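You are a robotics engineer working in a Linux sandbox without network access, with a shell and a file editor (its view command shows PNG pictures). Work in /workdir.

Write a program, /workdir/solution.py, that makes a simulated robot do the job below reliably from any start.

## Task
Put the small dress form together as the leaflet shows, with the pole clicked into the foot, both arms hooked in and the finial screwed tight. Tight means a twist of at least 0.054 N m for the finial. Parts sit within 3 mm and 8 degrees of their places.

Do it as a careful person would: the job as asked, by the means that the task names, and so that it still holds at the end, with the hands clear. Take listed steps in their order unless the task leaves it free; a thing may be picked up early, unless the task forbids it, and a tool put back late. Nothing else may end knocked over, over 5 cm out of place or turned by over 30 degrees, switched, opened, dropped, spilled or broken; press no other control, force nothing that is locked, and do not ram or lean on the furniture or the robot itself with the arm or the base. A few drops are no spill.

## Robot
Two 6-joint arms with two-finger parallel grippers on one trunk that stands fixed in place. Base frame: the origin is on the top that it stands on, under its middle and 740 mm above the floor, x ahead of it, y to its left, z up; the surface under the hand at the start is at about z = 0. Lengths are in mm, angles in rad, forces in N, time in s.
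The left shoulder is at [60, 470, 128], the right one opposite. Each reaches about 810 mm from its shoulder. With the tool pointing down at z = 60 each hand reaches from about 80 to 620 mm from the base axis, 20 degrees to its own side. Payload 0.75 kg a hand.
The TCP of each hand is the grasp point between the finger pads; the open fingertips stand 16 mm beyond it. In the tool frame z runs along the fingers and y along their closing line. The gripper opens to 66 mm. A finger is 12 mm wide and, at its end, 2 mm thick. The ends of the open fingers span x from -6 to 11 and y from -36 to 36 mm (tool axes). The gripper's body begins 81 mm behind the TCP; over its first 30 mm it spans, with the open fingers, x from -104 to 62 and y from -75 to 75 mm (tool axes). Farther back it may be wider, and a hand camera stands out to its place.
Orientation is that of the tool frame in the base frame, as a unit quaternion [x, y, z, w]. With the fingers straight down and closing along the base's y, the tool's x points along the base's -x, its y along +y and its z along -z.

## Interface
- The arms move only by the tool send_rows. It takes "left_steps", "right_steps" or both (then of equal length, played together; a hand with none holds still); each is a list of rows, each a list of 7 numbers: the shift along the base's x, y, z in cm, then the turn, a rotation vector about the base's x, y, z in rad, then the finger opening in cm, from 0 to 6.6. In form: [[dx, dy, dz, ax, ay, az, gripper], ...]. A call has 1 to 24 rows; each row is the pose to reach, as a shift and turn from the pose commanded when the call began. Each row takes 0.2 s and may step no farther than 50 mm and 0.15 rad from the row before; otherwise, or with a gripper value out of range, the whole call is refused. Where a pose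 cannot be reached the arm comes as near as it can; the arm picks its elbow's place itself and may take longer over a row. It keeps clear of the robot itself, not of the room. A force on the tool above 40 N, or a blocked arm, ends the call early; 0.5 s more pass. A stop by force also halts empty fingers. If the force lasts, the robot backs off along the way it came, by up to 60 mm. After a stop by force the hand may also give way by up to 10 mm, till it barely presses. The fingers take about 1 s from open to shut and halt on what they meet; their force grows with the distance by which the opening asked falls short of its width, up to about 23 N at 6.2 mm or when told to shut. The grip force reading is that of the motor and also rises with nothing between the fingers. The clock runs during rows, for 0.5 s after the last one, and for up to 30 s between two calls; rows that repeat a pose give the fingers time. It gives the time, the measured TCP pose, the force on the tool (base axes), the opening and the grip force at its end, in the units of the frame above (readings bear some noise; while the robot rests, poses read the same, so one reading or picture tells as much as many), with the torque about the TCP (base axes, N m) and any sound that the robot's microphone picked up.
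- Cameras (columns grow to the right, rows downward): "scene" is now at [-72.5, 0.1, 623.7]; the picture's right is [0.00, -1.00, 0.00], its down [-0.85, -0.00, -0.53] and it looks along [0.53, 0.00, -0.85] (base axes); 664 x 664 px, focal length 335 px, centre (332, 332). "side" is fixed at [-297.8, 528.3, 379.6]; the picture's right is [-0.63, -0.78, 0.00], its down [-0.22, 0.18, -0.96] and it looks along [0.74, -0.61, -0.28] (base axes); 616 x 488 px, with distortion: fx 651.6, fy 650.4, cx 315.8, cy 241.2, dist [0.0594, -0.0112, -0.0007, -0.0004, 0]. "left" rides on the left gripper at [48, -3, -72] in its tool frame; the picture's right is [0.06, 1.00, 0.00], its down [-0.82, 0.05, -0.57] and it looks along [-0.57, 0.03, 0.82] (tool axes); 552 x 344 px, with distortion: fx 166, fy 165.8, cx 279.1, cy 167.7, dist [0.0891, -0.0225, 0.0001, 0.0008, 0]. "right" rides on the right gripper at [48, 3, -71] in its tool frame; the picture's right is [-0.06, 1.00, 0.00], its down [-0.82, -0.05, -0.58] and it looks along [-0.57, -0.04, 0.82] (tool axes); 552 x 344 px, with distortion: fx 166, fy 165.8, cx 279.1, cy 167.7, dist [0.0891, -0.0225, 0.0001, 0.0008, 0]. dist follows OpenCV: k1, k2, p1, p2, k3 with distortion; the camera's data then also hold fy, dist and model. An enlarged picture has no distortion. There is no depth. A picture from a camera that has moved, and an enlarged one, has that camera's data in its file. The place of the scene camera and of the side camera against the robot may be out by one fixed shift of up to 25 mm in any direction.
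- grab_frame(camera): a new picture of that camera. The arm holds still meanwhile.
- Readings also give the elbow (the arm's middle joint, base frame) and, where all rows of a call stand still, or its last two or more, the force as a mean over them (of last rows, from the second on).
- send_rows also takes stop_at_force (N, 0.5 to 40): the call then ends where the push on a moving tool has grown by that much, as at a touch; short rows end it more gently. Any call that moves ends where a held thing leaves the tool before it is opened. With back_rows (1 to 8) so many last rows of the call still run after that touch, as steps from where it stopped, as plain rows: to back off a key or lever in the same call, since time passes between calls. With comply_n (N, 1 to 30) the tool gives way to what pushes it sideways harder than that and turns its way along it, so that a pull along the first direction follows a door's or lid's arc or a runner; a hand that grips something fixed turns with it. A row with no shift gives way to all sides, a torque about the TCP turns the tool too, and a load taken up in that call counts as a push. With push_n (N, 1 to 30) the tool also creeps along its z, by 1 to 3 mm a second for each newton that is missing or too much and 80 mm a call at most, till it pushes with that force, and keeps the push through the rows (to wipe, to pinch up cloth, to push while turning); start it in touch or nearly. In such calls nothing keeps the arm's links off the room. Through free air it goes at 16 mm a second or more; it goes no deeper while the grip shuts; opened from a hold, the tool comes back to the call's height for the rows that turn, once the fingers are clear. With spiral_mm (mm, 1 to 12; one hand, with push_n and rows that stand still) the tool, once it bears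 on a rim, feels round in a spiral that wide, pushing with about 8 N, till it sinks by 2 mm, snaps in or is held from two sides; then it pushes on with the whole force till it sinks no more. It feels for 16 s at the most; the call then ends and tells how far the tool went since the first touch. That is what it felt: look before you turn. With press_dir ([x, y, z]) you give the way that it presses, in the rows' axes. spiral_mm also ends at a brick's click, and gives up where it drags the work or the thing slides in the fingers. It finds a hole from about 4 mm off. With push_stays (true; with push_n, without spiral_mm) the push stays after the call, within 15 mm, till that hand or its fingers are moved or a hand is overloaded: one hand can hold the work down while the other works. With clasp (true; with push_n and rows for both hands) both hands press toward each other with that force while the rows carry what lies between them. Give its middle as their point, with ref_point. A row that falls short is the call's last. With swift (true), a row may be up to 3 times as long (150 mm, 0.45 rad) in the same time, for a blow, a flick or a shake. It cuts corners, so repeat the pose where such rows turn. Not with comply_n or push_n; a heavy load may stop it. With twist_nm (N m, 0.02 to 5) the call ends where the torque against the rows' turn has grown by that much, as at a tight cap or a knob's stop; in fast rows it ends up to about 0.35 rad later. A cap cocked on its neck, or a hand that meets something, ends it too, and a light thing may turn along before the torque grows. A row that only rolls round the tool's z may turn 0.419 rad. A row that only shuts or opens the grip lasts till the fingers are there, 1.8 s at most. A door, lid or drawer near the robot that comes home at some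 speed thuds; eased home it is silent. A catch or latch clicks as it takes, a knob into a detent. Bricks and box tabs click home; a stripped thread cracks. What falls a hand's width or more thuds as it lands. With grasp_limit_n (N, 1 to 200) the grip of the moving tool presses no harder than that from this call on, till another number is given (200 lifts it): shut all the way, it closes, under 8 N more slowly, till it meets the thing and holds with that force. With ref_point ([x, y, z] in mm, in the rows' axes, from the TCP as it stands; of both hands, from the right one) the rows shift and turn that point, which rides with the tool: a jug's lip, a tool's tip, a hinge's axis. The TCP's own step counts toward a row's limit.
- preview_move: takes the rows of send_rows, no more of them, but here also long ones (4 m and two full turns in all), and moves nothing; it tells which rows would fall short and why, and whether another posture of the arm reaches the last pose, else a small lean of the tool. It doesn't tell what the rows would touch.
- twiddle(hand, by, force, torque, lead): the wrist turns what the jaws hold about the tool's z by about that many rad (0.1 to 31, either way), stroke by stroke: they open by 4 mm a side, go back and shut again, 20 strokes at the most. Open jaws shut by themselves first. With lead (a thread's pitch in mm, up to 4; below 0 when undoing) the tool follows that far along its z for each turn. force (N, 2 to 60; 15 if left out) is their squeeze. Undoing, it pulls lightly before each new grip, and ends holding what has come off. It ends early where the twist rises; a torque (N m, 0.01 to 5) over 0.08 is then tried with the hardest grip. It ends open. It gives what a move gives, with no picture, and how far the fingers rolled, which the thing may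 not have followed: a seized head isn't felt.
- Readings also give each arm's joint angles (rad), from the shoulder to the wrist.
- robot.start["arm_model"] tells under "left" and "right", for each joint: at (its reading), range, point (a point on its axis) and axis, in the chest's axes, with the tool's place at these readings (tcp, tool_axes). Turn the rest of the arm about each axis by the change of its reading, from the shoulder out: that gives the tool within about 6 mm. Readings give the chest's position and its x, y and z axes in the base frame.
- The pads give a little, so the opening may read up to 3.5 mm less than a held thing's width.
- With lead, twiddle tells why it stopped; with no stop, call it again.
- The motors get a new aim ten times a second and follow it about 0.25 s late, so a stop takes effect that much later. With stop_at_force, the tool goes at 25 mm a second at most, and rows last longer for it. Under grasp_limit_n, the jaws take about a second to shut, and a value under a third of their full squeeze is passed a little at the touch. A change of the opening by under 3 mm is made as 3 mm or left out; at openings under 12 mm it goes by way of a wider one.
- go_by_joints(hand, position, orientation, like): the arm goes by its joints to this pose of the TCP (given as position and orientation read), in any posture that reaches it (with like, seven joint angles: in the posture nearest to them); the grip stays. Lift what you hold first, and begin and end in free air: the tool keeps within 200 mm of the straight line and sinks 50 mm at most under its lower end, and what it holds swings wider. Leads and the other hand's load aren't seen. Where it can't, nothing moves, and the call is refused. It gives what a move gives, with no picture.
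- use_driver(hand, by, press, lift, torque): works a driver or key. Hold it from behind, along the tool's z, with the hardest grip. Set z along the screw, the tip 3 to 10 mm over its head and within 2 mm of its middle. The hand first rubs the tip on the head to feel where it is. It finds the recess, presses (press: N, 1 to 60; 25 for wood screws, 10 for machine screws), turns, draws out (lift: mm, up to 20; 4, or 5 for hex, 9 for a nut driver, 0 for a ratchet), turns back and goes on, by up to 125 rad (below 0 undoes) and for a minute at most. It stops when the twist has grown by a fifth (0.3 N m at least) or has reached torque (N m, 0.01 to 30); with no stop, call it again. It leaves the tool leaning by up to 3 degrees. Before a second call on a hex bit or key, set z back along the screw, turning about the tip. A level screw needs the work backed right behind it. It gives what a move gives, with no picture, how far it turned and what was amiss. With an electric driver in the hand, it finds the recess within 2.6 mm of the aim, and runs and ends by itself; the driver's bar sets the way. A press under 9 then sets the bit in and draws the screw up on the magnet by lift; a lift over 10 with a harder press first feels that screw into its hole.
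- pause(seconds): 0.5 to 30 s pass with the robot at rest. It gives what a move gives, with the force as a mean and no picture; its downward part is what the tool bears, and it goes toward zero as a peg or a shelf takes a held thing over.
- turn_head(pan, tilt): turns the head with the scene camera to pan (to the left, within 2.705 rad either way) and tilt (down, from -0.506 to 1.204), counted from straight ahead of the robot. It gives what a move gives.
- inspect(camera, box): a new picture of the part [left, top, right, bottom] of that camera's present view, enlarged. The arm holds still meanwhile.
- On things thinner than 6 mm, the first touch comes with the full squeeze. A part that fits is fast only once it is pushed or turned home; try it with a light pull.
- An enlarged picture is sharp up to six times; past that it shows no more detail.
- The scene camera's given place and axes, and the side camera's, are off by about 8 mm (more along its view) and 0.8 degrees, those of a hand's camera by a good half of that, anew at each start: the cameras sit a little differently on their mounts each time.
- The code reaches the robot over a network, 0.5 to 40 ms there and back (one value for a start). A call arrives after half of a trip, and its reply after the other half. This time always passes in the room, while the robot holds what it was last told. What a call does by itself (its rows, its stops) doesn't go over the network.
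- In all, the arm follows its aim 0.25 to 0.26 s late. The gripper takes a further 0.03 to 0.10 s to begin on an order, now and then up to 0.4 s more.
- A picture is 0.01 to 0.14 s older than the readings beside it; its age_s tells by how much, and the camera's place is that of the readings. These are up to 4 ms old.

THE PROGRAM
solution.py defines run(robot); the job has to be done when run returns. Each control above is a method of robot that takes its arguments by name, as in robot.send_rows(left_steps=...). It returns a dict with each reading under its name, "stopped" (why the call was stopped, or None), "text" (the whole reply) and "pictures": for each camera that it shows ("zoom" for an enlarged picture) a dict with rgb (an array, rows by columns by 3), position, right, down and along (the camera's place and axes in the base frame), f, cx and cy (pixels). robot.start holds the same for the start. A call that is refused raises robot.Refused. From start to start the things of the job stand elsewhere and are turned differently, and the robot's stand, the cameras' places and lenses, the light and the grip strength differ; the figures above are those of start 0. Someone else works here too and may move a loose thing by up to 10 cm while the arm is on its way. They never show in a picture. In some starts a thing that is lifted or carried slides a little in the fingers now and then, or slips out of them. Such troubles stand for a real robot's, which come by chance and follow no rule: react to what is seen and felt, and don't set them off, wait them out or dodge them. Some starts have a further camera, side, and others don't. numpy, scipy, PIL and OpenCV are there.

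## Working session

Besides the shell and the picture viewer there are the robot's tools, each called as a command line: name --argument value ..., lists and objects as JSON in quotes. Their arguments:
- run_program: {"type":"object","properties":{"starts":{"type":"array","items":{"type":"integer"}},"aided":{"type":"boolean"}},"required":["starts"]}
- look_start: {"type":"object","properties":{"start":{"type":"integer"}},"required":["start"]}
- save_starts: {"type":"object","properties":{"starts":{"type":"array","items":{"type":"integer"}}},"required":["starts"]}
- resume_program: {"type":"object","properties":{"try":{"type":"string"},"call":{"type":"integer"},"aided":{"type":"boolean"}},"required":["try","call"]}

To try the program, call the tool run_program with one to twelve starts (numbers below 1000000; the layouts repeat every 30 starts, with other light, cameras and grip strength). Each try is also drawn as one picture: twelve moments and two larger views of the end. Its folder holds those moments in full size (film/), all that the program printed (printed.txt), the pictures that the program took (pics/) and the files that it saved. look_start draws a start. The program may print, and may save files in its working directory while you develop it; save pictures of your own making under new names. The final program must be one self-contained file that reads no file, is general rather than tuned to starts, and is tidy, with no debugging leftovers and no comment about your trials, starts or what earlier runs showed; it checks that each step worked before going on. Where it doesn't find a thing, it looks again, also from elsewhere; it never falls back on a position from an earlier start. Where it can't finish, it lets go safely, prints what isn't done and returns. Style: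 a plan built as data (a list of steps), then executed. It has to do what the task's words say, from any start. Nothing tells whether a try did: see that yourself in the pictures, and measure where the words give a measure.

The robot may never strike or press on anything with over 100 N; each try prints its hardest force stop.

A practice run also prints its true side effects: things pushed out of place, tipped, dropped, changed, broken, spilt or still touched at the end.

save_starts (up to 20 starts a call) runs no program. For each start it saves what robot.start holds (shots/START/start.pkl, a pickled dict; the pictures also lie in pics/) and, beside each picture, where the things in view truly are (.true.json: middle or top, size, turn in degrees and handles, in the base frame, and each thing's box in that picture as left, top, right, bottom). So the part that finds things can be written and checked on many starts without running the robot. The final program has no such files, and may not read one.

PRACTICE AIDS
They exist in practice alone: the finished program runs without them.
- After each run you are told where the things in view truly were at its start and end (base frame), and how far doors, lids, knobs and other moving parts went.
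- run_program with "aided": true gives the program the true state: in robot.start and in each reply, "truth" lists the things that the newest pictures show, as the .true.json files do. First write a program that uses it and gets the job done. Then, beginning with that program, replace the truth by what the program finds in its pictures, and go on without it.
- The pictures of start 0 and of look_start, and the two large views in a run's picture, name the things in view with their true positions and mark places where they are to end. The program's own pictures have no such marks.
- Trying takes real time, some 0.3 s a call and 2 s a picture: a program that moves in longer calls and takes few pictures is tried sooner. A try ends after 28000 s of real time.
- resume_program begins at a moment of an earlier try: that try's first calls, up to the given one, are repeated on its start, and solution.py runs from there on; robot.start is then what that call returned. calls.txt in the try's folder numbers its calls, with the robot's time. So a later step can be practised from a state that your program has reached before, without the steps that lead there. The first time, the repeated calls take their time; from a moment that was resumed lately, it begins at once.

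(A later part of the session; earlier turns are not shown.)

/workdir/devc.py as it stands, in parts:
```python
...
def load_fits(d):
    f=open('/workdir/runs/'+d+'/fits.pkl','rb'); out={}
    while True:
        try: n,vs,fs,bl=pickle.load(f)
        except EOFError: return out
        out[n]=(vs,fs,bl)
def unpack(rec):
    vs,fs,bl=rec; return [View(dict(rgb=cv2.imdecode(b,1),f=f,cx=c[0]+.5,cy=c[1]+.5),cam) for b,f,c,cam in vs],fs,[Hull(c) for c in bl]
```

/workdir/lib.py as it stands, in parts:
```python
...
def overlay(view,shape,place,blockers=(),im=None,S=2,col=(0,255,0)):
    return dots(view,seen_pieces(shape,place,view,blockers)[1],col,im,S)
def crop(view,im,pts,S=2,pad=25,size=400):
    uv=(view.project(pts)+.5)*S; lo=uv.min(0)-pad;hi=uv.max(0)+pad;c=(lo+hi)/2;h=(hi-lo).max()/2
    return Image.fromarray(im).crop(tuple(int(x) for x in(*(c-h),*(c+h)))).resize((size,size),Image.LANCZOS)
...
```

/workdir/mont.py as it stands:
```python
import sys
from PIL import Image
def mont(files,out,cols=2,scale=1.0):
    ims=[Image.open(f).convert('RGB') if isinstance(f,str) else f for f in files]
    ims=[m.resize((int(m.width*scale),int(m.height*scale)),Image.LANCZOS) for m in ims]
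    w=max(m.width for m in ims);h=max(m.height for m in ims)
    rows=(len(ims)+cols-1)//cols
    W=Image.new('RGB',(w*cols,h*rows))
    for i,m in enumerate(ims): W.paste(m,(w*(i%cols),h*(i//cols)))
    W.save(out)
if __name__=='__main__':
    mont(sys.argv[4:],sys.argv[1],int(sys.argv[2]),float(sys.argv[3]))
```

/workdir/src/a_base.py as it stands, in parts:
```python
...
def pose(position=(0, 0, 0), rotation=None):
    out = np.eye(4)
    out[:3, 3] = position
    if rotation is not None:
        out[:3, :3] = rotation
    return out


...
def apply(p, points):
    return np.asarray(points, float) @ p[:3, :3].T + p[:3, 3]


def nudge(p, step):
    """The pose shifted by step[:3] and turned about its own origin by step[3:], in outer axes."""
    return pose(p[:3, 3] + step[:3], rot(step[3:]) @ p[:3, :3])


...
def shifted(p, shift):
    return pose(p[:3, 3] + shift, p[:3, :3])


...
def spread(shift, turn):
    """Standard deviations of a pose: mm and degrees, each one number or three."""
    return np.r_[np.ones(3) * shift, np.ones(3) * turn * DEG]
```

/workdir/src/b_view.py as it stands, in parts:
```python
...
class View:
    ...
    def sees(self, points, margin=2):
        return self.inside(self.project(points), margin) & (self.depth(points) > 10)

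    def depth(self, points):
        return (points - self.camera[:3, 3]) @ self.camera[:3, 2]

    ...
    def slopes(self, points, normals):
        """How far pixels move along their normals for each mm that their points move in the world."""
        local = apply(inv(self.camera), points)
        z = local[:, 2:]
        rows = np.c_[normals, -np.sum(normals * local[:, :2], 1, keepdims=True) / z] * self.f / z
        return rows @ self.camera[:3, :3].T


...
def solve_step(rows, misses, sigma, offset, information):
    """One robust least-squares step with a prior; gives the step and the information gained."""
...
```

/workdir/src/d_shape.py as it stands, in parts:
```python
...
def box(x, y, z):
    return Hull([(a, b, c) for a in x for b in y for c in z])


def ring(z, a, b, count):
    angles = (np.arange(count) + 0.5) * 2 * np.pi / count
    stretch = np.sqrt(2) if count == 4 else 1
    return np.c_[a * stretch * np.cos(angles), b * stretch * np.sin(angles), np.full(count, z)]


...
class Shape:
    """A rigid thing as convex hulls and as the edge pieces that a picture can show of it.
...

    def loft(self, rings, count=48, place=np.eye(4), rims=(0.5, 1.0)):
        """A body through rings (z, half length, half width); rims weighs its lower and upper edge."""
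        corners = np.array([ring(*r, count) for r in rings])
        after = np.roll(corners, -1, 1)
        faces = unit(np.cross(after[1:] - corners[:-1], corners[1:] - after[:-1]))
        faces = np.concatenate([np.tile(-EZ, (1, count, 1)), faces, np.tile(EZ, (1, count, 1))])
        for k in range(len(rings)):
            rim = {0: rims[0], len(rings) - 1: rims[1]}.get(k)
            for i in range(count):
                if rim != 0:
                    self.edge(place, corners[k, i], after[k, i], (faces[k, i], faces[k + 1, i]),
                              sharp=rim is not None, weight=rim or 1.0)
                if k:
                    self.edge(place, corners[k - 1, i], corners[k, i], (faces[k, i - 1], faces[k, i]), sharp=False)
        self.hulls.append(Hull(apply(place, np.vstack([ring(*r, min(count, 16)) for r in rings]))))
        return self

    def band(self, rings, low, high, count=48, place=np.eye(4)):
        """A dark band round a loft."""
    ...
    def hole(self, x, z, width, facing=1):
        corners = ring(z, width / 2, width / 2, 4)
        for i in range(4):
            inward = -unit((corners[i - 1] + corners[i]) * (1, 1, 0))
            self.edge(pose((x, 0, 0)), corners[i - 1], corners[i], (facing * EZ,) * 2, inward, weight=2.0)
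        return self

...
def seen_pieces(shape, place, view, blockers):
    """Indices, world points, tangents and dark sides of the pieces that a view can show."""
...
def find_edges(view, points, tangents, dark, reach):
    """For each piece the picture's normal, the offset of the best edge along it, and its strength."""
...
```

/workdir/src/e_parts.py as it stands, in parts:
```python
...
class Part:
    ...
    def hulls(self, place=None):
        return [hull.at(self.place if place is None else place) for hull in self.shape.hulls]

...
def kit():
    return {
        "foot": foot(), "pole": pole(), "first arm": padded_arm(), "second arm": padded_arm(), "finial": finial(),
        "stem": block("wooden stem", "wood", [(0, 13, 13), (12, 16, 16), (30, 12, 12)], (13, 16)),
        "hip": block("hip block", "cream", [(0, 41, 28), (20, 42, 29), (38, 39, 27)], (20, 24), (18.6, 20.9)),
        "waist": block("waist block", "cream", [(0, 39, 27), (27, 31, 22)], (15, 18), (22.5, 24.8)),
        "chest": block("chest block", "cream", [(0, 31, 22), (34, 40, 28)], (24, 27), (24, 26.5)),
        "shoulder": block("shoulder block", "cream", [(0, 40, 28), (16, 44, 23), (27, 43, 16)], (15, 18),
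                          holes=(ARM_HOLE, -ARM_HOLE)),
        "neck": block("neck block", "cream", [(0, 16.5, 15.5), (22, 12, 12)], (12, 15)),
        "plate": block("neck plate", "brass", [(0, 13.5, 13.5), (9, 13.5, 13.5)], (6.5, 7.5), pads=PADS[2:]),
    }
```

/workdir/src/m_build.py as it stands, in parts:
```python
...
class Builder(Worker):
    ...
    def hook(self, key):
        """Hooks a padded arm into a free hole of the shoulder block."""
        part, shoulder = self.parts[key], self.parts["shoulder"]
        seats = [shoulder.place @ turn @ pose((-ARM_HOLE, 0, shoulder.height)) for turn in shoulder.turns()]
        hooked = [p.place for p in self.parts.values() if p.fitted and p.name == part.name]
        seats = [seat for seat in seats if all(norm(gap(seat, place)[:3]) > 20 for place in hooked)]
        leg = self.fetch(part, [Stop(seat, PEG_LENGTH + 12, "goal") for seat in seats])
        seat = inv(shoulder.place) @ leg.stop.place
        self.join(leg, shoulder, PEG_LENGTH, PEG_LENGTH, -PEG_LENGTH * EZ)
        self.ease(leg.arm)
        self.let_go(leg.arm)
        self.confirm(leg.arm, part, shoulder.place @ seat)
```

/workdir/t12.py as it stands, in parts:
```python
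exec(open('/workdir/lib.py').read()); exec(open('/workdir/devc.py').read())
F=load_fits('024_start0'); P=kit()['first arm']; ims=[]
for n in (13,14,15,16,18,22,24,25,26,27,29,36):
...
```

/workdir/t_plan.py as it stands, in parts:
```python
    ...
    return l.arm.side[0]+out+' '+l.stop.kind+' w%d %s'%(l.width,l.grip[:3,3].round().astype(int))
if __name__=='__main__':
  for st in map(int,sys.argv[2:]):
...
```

View /workdir/m1.png

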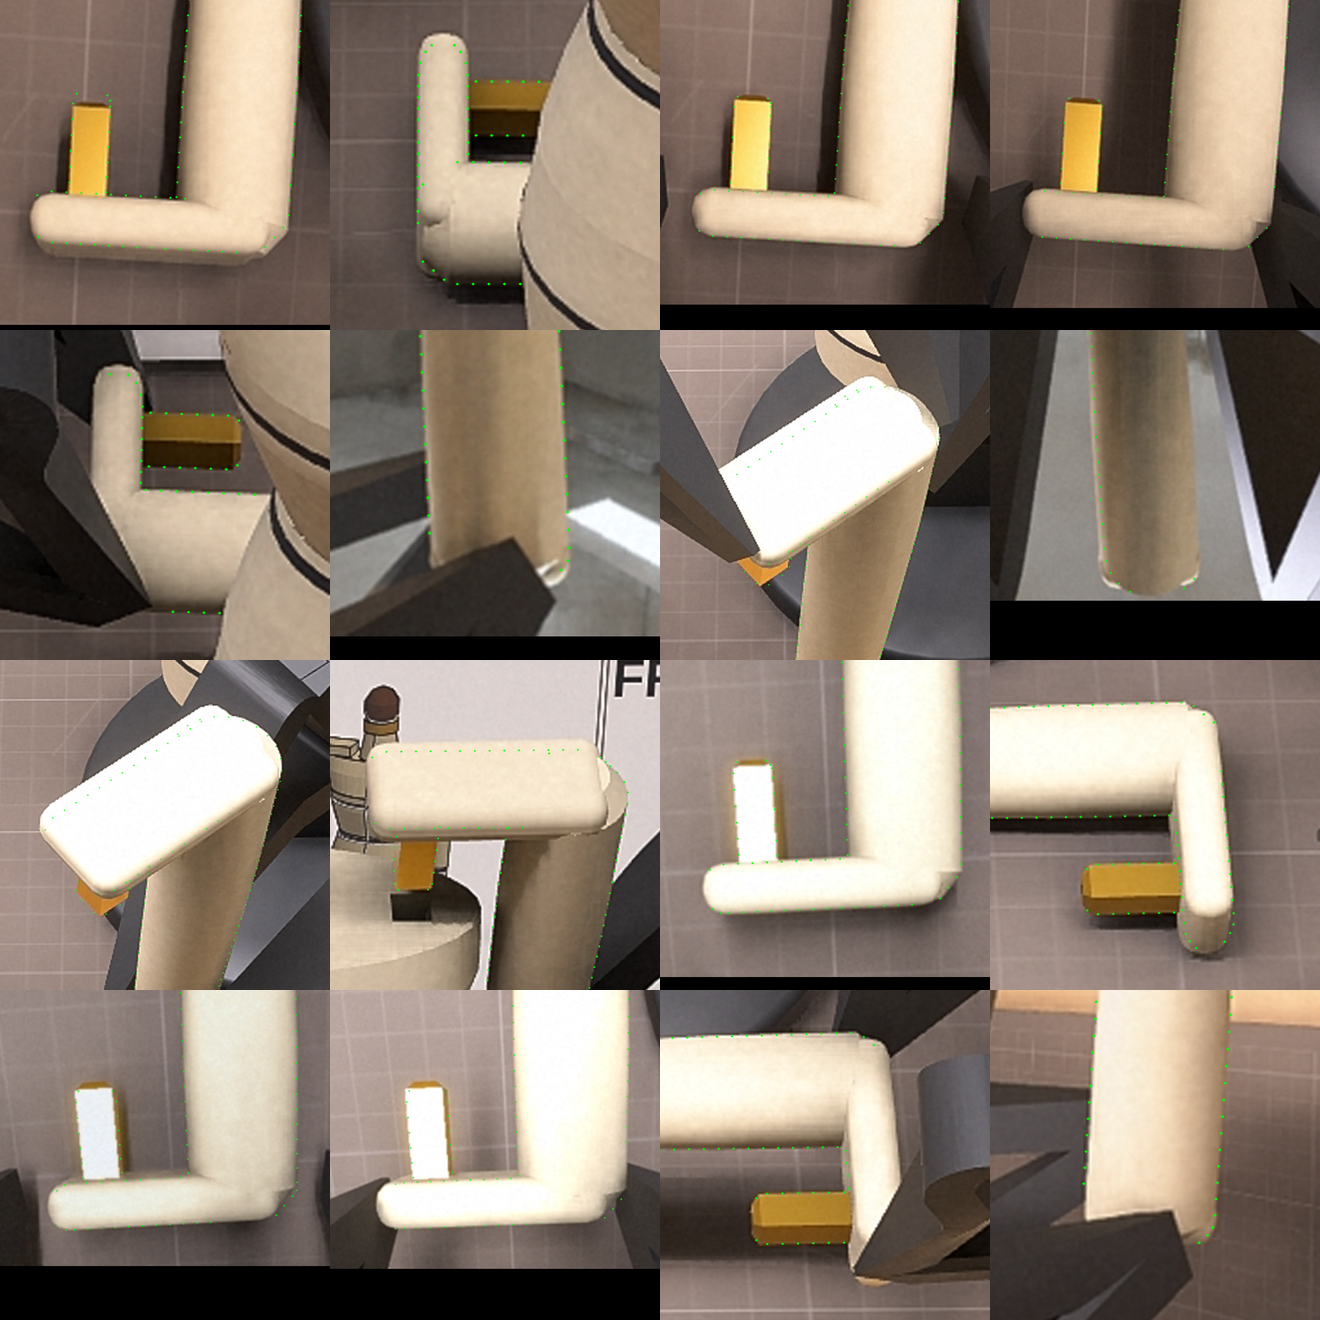

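```bash
cd /workdir && python - <<'EOF'
def sub(f,a,b):
    s=open(f).read(); assert s.count(a)==1,(f,a,s.count(a)); open(f,'w').write(s.replace(a,b))
sub('src/d_shape.py','''def ring(z, a, b, count):
    angles = (np.arange(count) + 0.5) * 2 * np.pi / count
    stretch = np.sqrt(2) if count == 4 else 1
    return np.c_[a * stretch * np.cos(angles), b * stretch * np.sin(angles), np.full(count, z)]''','''def ring(z, a, b, count, flats=(0, 0)):
    """Corners of an ellipse (of a rectangle, if four) that straight sides of these half lengths draw apart."""
    angles = (np.arange(count) + 0.5) * 2 * np.pi / count
    ways = np.c_[np.cos(angles), np.sin(angles)] * (np.sqrt(2) if count == 4 else 1)
    return np.c_[ways * (a, b) + np.sign(ways) * flats, np.full(count, z)]''')
sub('src/d_shape.py','place=np.eye(4), rims=(0.5, 1.0)):','place=np.eye(4), rims=(0.5, 1.0), flats=(0, 0)):')
sub('src/d_shape.py','corners = np.array([ring(*r, count) for r in rings])','corners = np.array([ring(*r, count, flats) for r in rings])')
sub('src/d_shape.py','ring(*r, min(count, 16)) for r','ring(*r, min(count, 16), flats) for r')
EOF
cat > t_multi.py <<'EOF'
exec(open('/workdir/lib.py').read()); exec(open('/workdir/devc.py').read())
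_c=cuts; CUT=[];pos=[0]
def cuts2(l):
    if pos[0]>=len(CUT): CUT.append(_c(l))
    pos[0]+=1; return CUT[pos[0]-1]
def multi(make,p0,name,runs,psig=1.5,reaches=(2.5,1.5,1,.7,.5,.4,.4),most=30):
    global cuts
    K=kit(); data=[]
    for d in runs:
        for n,rec in load_fits(d).items():
            if any(f[0]==name for f in rec[1]) and len(data)<most:
                views,fs,bl=unpack(rec); f=[f for f in fs if f[0]==name][0]
                for g in fs:
                    if g is not f: bl+= [p for p in K.values() if p.name==g[0]][0].hulls(g[1])
                data.append([views,f[1].copy(),f[2].copy(),bl,f[1]])
    CUT.clear(); cuts=cuts2; p=np.array(p0,float); n=len(p)
    def mk(p): pos[0]=0; return make(p)
    for reach in reaches:
        s=mk(p); ds=[(mk(p+.01*e).pieces[:,:3]-s.pieces[:,:3])/.01 for e in np.eye(n)]
        N=n+sum(6+d[2].size for d in data); R=[];m=[];sg=[]; o=n; sig=[np.ones(n)*psig]; off=[p-p0]
        for views,place,sh,bl,prior in data:
            for k,v in enumerate(views):
                idx,pts,tg,dk=seen_pieces(s,shifted(place,sh[k]),v,bl)
                if len(idx)<3: continue
                sc=v.f/v.depth(pts).mean(); nr,ms,st=find_edges(v,pts,tg,dk,max(1.5,reach*sc)); g=st>.012
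                sl=v.slopes(pts[g],nr[g]); row=np.zeros((g.sum(),N))
                row[:,o:o+6]=np.c_[sl,np.cross(pts[g]-place[:3,3],sl)]
                for j in range(n): row[:,j]=np.sum(sl*(ds[j][idx[g]]@place[:3,:3].T),1)
                row[:,o+6+3*k:o+9+3*k]=sl
                R.append(row);m.append(ms[g]);sg.append(np.hypot(.35,.1*sc*max(1,reach))*np.sqrt(1+.03/st[g])/np.sqrt(s.pieces[idx[g],16]))
            sig+=[spread(1.5,3),np.repeat([1.5,.3][:len(views)],3)]; off+=[gap(place,prior),sh.ravel()]; o+=6+sh.size
        inf=np.diag(np.concatenate(sig)**-2.); R=np.vstack(R);m=np.concatenate(m);sg=np.concatenate(sg)
        st,H=solve_step(R,m,sg,np.concatenate(off),inf); p=p+st[:n]; o=n
        for d in data: d[1]=nudge(d[1],st[o:o+6]); d[2]=d[2]+st[o+6:o+6+d[2].size].reshape(-1,3); o+=6+d[2].size
    s=mk(p); cuts=_c
    print(name,len(data),'fits, inliers %.2f'%np.mean(np.abs(m-R@st)<1.5*sg)); print(' p ',p); print(' sd',np.sqrt(np.diag(np.linalg.inv(H+inf)))[:n])
    return p,s,data
def blk(rings,band=None,holes=((0,9.6),)):
    s=Shape().loft(rings)
    if band: s.band(rings,*band)
    for x,w in holes: s.hole(x,rings[-1][0],w)
    return s
def parm(p):
    limb=[(p[0],p[1],p[1]),(p[2],p[3],p[3]),(-29,p[4],p[4]),(p[5],p[6],p[6]),(7.5,p[7],p[7])]; be=pose(-EX*p[8])
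    s=Shape().loft(limb,24,be,rims=(.5,0)).band(limb,p[9],p[10],24,be); r=p[11];h=p[12]
    s.loft([(0,.3,.3),(.3*r,.72*r,.72*r),(r,r,r),(h-r,r,r),(h-.3*r,.72*r,.72*r),(h,.3,.3)],16,pose(EX*p[13]),(0,0),(p[14],p[15]))
    return s.loft([(p[16],p[17],p[17]),(p[18],p[19],p[19]),(0,p[19],p[19])],4,rims=(0,0))
if __name__=='__main__':
    p,s,data=multi(parm,[-103,3.7,-99,6.7,9.3,3,9.5,5.3,24.4,-90,-86,3,8,-11,17,6,-16,2,-15,3],'padded arm',['024_start0'])
    ims=[]
    for views,place,sh,bl,_ in data:
        for k,v in enumerate(views):
            pl=shifted(place,sh[k]); pts=apply(pl,box((-36,12),(-10,10),(-18,10)).corners)
            if v.sees(pts).mean()<.9 or len(seen_pieces(s,pl,v,bl)[0])<70: continue
            ims.append(crop(v,overlay(v,s,pl,bl,None,1,(255,0,0)),pts,1,5,300))
    mont(ims[::2][:8],'m1.png',4,1)
    multi(lambda p:blk([(0,p[0],p[1]),(p[2],p[3],p[4]),(p[8],p[5],p[6])],None,[(0,9.6),(p[7],p[9]),(-p[7],p[9])]),[40,28,16,44,23,43,16,31,27,6.6],'shoulder block',['024_start0'])
    multi(lambda p:blk([(0,p[0],p[1]),(p[4],p[2],p[3])]),[16.5,15.5,12,12,22],'neck block',['024_start0'])
    multi(lambda p:blk([(0,p[0],p[0]),(p[1],p[2],p[2])]),[13.5,9,13.5],'neck plate',['024_start0'])
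EOF
python t_multi.py
```

```text
padded arm 24 fits, inliers 0.92
 p  [-102.95    3.96  -98.61    6.94    9.33    2.64    9.56    5.27   24.51  -89.95  -85.95    3.5     7.61  -10.41   15.94    6.11  -15.52    1.77  -14.98    3.02]
 sd [0.08 0.03 0.09 0.01 0.01 0.06 0.01 0.09 0.02 0.07 0.07 0.06 0.06 0.02 0.04 0.05 0.65 1.36 0.06 0.01]
shoulder block 22 fits, inliers 0.98
 p  [39.98 27.98 15.98 43.96 22.99 42.98 16.01 30.98 27.05  6.63]
 sd [0.03 0.02 0.07 0.02 0.03 0.02 0.01 0.02 0.03 0.01]
neck block 6 fits, inliers 0.95
 p  [16.5  15.67 12.05 11.96 21.98]
 sd [0.04 0.03 0.02 0.02 0.05]
neck plate 6 fits, inliers 0.97
 p  [13.35  9.03 13.43]
 sd [0.04 0.03 0.03]
```

View /workdir/m1.png

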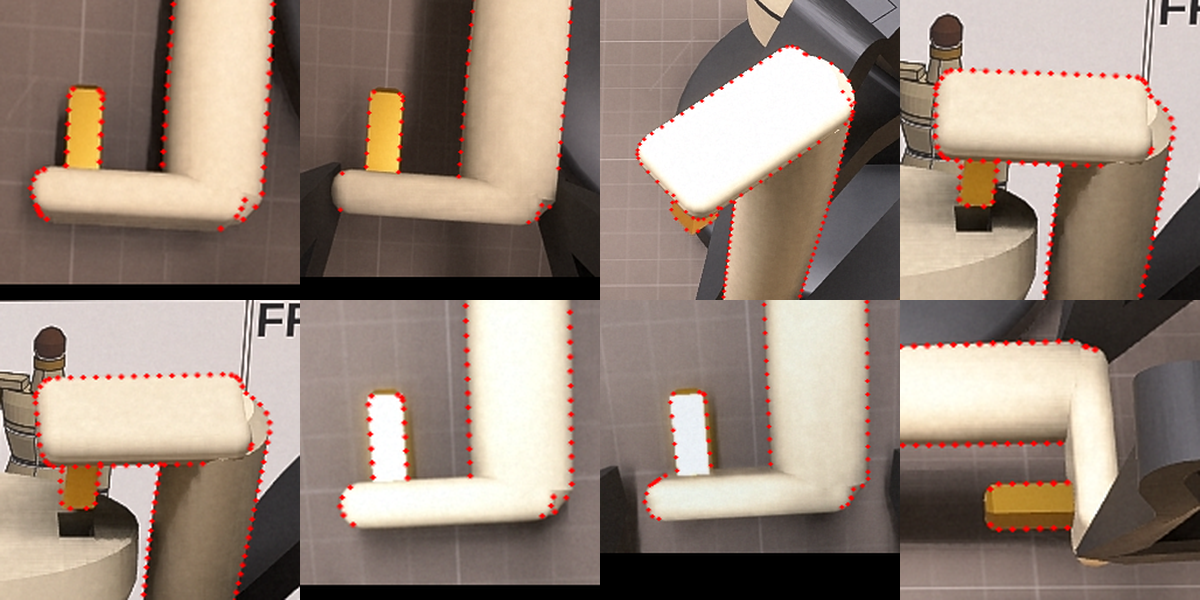

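```bash
cd /workdir && ls && wc -l src/*.py
```

```text
__pycache__
dev.py
devc.py
exp1.py
exp2.py
exp3.py
exp4.py
exp5.py
exp6.py
exp7.py
exp8.py
exp9.py
grid.pkl
kin.py
lib.py
m1.png
m2.png
mont.py
pics
plot.py
rec.py
runs
shots
solution.py
src
start0
t1.py
t10.py
t11.py
t12.py
t2.py
t3.py
t4.py
t5.py
t6.py
t7.py
t8.py
t9.py
t_find.py
t_grid.py
t_hand.py
t_kin.py
t_multi.py
t_plan.py
t_shape.py
t_spots.py
t_views.py
truth.py
views0.pkl
  100 src/a_base.py
   87 src/b_view.py
  140 src/c_grid.py
  233 src/d_shape.py
  122 src/e_parts.py
  160 src/f_arm.py
  127 src/g_space.py
  158 src/h_rig.py
  127 src/i_find.py
  101 src/j_bench.py
  196 src/k_plan.py
  207 src/l_work.py
  106 src/m_build.py
 1864 total
```

```bash
cd /workdir && cat src/a_base.py src/b_view.py src/c_grid.py
```

```text
"""Puts the small dress form together: pole, stem, four body blocks, two arms, neck, plate, finial.

The arms are soft and read their own place badly, so everything is measured by sight. The grid on the
project board is the common frame ("world") of all cameras; known shapes are fitted to picture edges.
Lengths are in mm, angles in rad. A pose is a 4 x 4 matrix.
"""
import copy
from itertools import product

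import cv2
import numpy as np
from scipy.ndimage import gaussian_filter1d
from scipy.spatial import ConvexHull
from scipy.spatial.transform import Rotation

DEG = np.pi / 180
EX, EY, EZ = np.eye(3)
BOARD_TOP = 9.0


class Trouble(Exception):
    """A step that did not work."""


# ---------------------------------------------------------------- geometry

def rot(vector):
    return cv2.Rodrigues(np.asarray(vector, float))[0]


def rotvec(matrix):
    return Rotation.from_matrix(matrix[:3, :3]).as_rotvec()


def pose(position=(0, 0, 0), rotation=None):
    out = np.eye(4)
    out[:3, 3] = position
    if rotation is not None:
        out[:3, :3] = rotation
    return out


def inv(p):
    return pose(-p[:3, :3].T @ p[:3, 3], p[:3, :3].T)


def apply(p, points):
    return np.asarray(points, float) @ p[:3, :3].T + p[:3, 3]


def nudge(p, step):
    """The pose shifted by step[:3] and turned about its own origin by step[3:], in outer axes."""
    return pose(p[:3, 3] + step[:3], rot(step[3:]) @ p[:3, :3])


def gap(a, b):
    """The step that nudges pose b to pose a."""
    return np.r_[a[:3, 3] - b[:3, 3], rotvec(a[:3, :3] @ b[:3, :3].T)]


def shifted(p, shift):
    return pose(p[:3, 3] + shift, p[:3, :3])


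def upright(position, yaw):
    return pose(position, rot(EZ * yaw))


def aimed(position, azimuth, lean, roll=0.0):
    """Tool pose whose fingers lean from straight down toward an azimuth; at roll 0 its camera is beneath."""
    return pose(position, rot(EZ * azimuth) @ rot(EY * (np.pi - lean)) @ rot(EZ * roll))


def backed(tool, distance):
    return shifted(tool, -distance * tool[:3, 2])


def yaw_of(p):
    return np.arctan2(p[1, 0] - p[0, 1], p[0, 0] + p[1, 1])


def lean_of(p):
    return np.arccos(np.clip(p[2, 2], -1, 1))


def wrap(angle, period=2 * np.pi):
    return (angle + period / 2) % period - period / 2


def norm(v):
    return np.linalg.norm(v, axis=-1)


def unit(v):
    return v / np.maximum(norm(v), 1e-12)[..., None]


def spread(shift, turn):
    """Standard deviations of a pose: mm and degrees, each one number or three."""
    return np.r_[np.ones(3) * shift, np.ones(3) * turn * DEG]
# ---------------------------------------------------------------- pictures

class View:
    """A picture without distortion and the pose of its camera (right, down, along) in the world."""

    def __init__(self, picture, camera):
        self.rgb = np.asarray(picture["rgb"], np.float32)
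        self.f = float(picture["f"])
        self.centre = np.array([picture["cx"], picture["cy"]], float) - 0.5
        if "dist" in picture:
            lens = [np.array([[self.f, 0, self.centre[0]], [0, fy, self.centre[1]], [0, 0, 1]])
                    for fy in (picture["fy"], self.f)]
            self.rgb = cv2.undistort(self.rgb, lens[0], np.array(picture["dist"], float), None, lens[1])
        self.size = np.array(self.rgb.shape[1::-1])
        self.camera = camera
        self.log = np.log(cv2.GaussianBlur(self.rgb, (0, 0), 0.6) + 12)

    def project(self, points):
        local = apply(inv(self.camera), points)
        return self.f * local[..., :2] / np.maximum(local[..., 2:], 1e-3) + self.centre

    def rays(self, pixels):
        xy = (np.asarray(pixels, float) - self.centre) / self.f
        return np.concatenate([xy, np.ones_like(xy[..., :1])], -1) @ self.camera[:3, :3].T

    def on_level(self, pixels, z):
        rays, eye = self.rays(pixels), self.camera[:3, 3]
        return eye + rays * ((z - eye[2]) / np.minimum(rays[..., 2:], -1e-6))

    def inside(self, pixels, margin=2):
        return np.all((pixels >= margin) & (pixels < self.size - 1 - margin), axis=-1)

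    def sees(self, points, margin=2):
        return self.inside(self.project(points), margin) & (self.depth(points) > 10)

    def depth(self, points):
        return (points - self.camera[:3, 3]) @ self.camera[:3, 2]

    def frame(self, points, tangents):
        """Pixels of points on an edge, and the unit tangents and normals of the edge in the picture."""
        pixels = self.project(points)
        along = unit(self.project(points + 0.05 * tangents) - pixels)
        return pixels, along, np.stack([along[:, 1], -along[:, 0]], -1)

    def slopes(self, points, normals):
        """How far pixels move along their normals for each mm that their points move in the world."""
        local = apply(inv(self.camera), points)
        z = local[:, 2:]
        rows = np.c_[normals, -np.sum(normals * local[:, :2], 1, keepdims=True) / z] * self.f / z
        return rows @ self.camera[:3, :3].T


def sample(image, pixels):
    if not len(pixels):
        return np.zeros(pixels.shape[:-1] + image.shape[2:], np.float32)
    flat = np.clip(pixels, -1e4, 1e4).reshape(len(pixels), -1, 2).astype(np.float32)
    out = cv2.remap(image, flat[..., 0], flat[..., 1], cv2.INTER_LINEAR, borderMode=cv2.BORDER_REPLICATE)
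    return out.reshape(pixels.shape[:-1] + image.shape[2:])


def strips(image, pixels, along, normals, offsets, half_length):
    """Profiles of an image across an edge, each a mean over a short piece of it."""
    lengths = np.linspace(-1, 1, 7)[None, :] * np.reshape(half_length, (-1, 1))
    grid = (pixels[:, None, None] + offsets[None, :, None, None] * normals[:, None, None]
            + lengths[:, None, :, None] * along[:, None, None])
    return sample(image, grid).mean(2)


def peaks(profiles, offsets, preference):
    """Offset and height of the best local maximum in each profile."""
    middle = profiles[:, 1:-1]
    is_peak = (middle >= profiles[:, :-2]) & (middle > profiles[:, 2:])
    at = np.argmax(np.where(is_peak, middle * preference[..., 1:-1], -1e9), 1) + 1
    row = np.arange(len(at))
    a, b, c = profiles[row, at - 1], profiles[row, at], profiles[row, at + 1]
    fine = np.clip(0.5 * (a - c) / np.minimum(a - 2 * b + c, -1e-9), -1, 1)
    return offsets[at] + fine * (offsets[1] - offsets[0]), np.where(is_peak[row, at - 1], b, 0)


def solve_step(rows, misses, sigma, offset, information):
    """One robust least-squares step with a prior; gives the step and the information gained."""
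    step = np.zeros(rows.shape[1])
    for scale in (6, 3, 1.5, 1.5):
        weights = 1 / (1 + ((misses - rows @ step) / (scale * sigma)) ** 2) ** 2 / sigma ** 2
        gained = rows.T @ (rows * weights[:, None])
        step = np.linalg.solve(gained + information, rows.T @ (weights * misses) - information @ offset)
    return step, gained
# ---------------------------------------------------------------- the board's grid

GRID_STEP = 50.0
BOARD_X, BOARD_Y = (-170.0, 350.0), (-350.0, 350.0)


def line_image(view):
    """Thin bright lines on the dull board; zero near strong edges and on other colours."""
    grey = view.log.mean(2)
    ridge = grey - cv2.GaussianBlur(grey, (0, 0), 2.2)
    calm = cv2.medianBlur(view.log, 5)
    level = calm.mean(2)
    kernel = np.ones((7, 7), np.uint8)
    contrast = cv2.dilate(level, kernel) - cv2.erode(level, kernel)
    warmth = calm[..., 0] - calm[..., 2]
    board = (contrast < 0.16) & (level > 3.9) & (level < 5.3) & (warmth > -0.1) & (warmth < 0.45)
    board = cv2.erode(board.astype(np.uint8), np.ones((3, 3), np.uint8))
    return np.clip(ridge, -0.05, 0.08) * board, board


def over_board(points, margin=0.0):
    return ((points[..., 0] > BOARD_X[0] - margin) & (points[..., 0] < BOARD_X[1] + margin)
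            & (np.abs(points[..., 1]) < BOARD_Y[1] + margin))


def board_shift(view, ticks):
    """The shift of the camera (x and y among ticks) that lays the board's rim on its edge in the picture."""
    along_x, along_y = (np.arange(low + 10, high, 10) for low, high in (BOARD_X, BOARD_Y))
    rim = [(x, y, side, 0) for x, side in zip(BOARD_X, (-1, 1)) for y in along_y]
    rim = np.array(rim + [(x, y, 0, side) for y, side in zip(BOARD_Y, (-1, 1)) for x in along_x])
    level = view.log.mean(2)

    def contrast(shift):
        outer, inner = (np.c_[rim[:, :2] - shift[:2] + way * rim[:, 2:], np.full(len(rim), 5)] for way in (14, -14))
        step = sample(level, view.project(outer)) - sample(level, view.project(inner))
        return np.sum(np.clip(step, -0.2, 0.5) * (view.sees(outer) & view.sees(inner)))

    return max((np.array([x, y, 0]) for x in ticks for y in ticks), key=contrast)


def sharpest_turn(rays, weights, family, reach, bin_width):
    """The turn (about the family's axis and z) that gathers the pixels of one family of lines best."""
    def score(about_axis, about_z):
        turned = rays @ rot(np.eye(3)[family] * about_axis + EZ * about_z).T.astype(np.float32)
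        angle = np.arctan2(turned[:, family], -turned[:, 2])
        counts = np.bincount(((angle + 3.2) / bin_width).astype(int), weights)
        broad = gaussian_filter1d(counts, 5)
        return np.sum((gaussian_filter1d(counts, 0.7) - broad) ** 2 / (broad + 3 * weights.mean()))

    best = np.zeros(2)
    for width, step in ((reach, 0.6 * DEG), (0.6 * DEG, 0.15 * DEG)):
        ticks = np.arange(-np.ceil(width / step), np.ceil(width / step) + 1) * step
        best = max((best + (a, b) for a in ticks for b in ticks), key=lambda t: score(*t))
    return best


def seek_grid(view, lines, reach):
    """Rough camera pose from the directions, spacing and phase of the grid, up to whole squares."""
    rows, columns = np.nonzero(lines > 0.012)
    pixels = np.c_[columns, rows]
    near = over_board(view.on_level(pixels, BOARD_TOP), 60)
    if near.sum() < 300:
        return None
    pixels, weights = pixels[near], lines[rows, columns][near]
    keep = np.argsort(-weights)[:6000]
    pixels, weights = pixels[keep], weights[keep]
    rays = view.rays(pixels).astype(np.float32)
    (rx, rz0), (ry, rz1) = (sharpest_turn(rays, weights, k, reach, 1.0 / view.f) for k in (0, 1))
    x_axis, y_axis = rot([0, ry, rz1]).T @ EX, rot([rx, 0, rz0]).T @ EY
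    u, _, vt = np.linalg.svd(np.array([x_axis, y_axis, np.cross(x_axis, y_axis)]))
    turn = u @ vt
    rays = rays @ turn.T
    slope = rays[:, :2] / np.maximum(-rays[:, 2:], 1e-3)
    eye = view.camera[:3, 3]
    found = []
    for height in (eye[2] - BOARD_TOP) + np.arange(-22, 22.1, 0.5):
        total, shift = 0.0, []
        for k in (0, 1):
            phase = (eye[k] + height * slope[:, k]) % GRID_STEP
            counts = np.bincount((phase * 2).astype(int) % 100, weights, 100)
            counts = gaussian_filter1d(counts, 1.5, mode="wrap")
            total += counts.max()
            shift.append(-wrap((np.argmax(counts) + 0.5) / 2, GRID_STEP))
        found.append((total, eye[0] + shift[0], eye[1] + shift[1], height + BOARD_TOP))
    return pose(max(found)[1:], turn @ view.camera[:3, :3])


def grid_pieces():
    points, tangents = [], []
    for x in np.arange(-150, 301, GRID_STEP):
        for y in np.arange(-325, 326, 10.0):
            points.append((x, y, BOARD_TOP))
            tangents.append(EY)
    for y in np.arange(-300, 301, GRID_STEP):
        for x in np.arange(-145, 326, 10.0):
            points.append((x, y, BOARD_TOP))
            tangents.append(EX)
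    return np.array(points), np.array(tangents)


GRID_POINTS, GRID_TANGENTS = grid_pieces()


def track_grid(views, camera, sigma, reaches=(4, 3, 2, 1.5)):
    """Camera pose that lays the grid on its lines in views taken from one place.

    Gives the pose, its information matrix, and the number and share of line pieces that were found.
    """
    images = [line_image(v) for v in views]
    prior, information = camera, np.diag(1 / sigma ** 2)
    gained, count, share = np.zeros((6, 6)), 0, 0.0
    for reach in reaches:
        rows, misses, tried = [], [], 0
        offsets = np.arange(-reach - 0.5, reach + 0.6, 0.5)
        for view, (lines, board) in zip(views, images):
            view.camera = camera
            pixels, along, normals = view.frame(GRID_POINTS, GRID_TANGENTS)
            seen = view.inside(pixels, 6) & (view.depth(GRID_POINTS) > 20)
            seen[seen] = board[tuple(np.round(pixels[seen]).astype(int).T[::-1])] > 0
            if not seen.any():
                continue
            points, pixels, along, normals = GRID_POINTS[seen], pixels[seen], along[seen], normals[seen]
            half = norm(view.project(points + 4 * GRID_TANGENTS[seen]) - pixels)
            miss, height = peaks(strips(lines, pixels, along, normals, offsets, half), offsets,
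                                 np.ones_like(offsets))
            good = height > 0.012
            tried += len(good)
            slopes = view.slopes(points[good], normals[good])
            rows.append(-np.c_[slopes, np.cross(points[good] - camera[:3, 3], slopes)])
            misses.append(miss[good])
        if sum(map(len, misses)) < 12:
            return prior, np.zeros((6, 6)), 0, 0.0
        rows, misses = np.concatenate(rows), np.concatenate(misses)
        step, gained = solve_step(rows, misses, 0.4, gap(camera, prior), information)
        camera = nudge(camera, step)
        count = int(np.sum(np.abs(misses - rows @ step) < 0.6))
        share = count / tried
    for view in views:
        view.camera = camera
    return camera, gained, count, share
```

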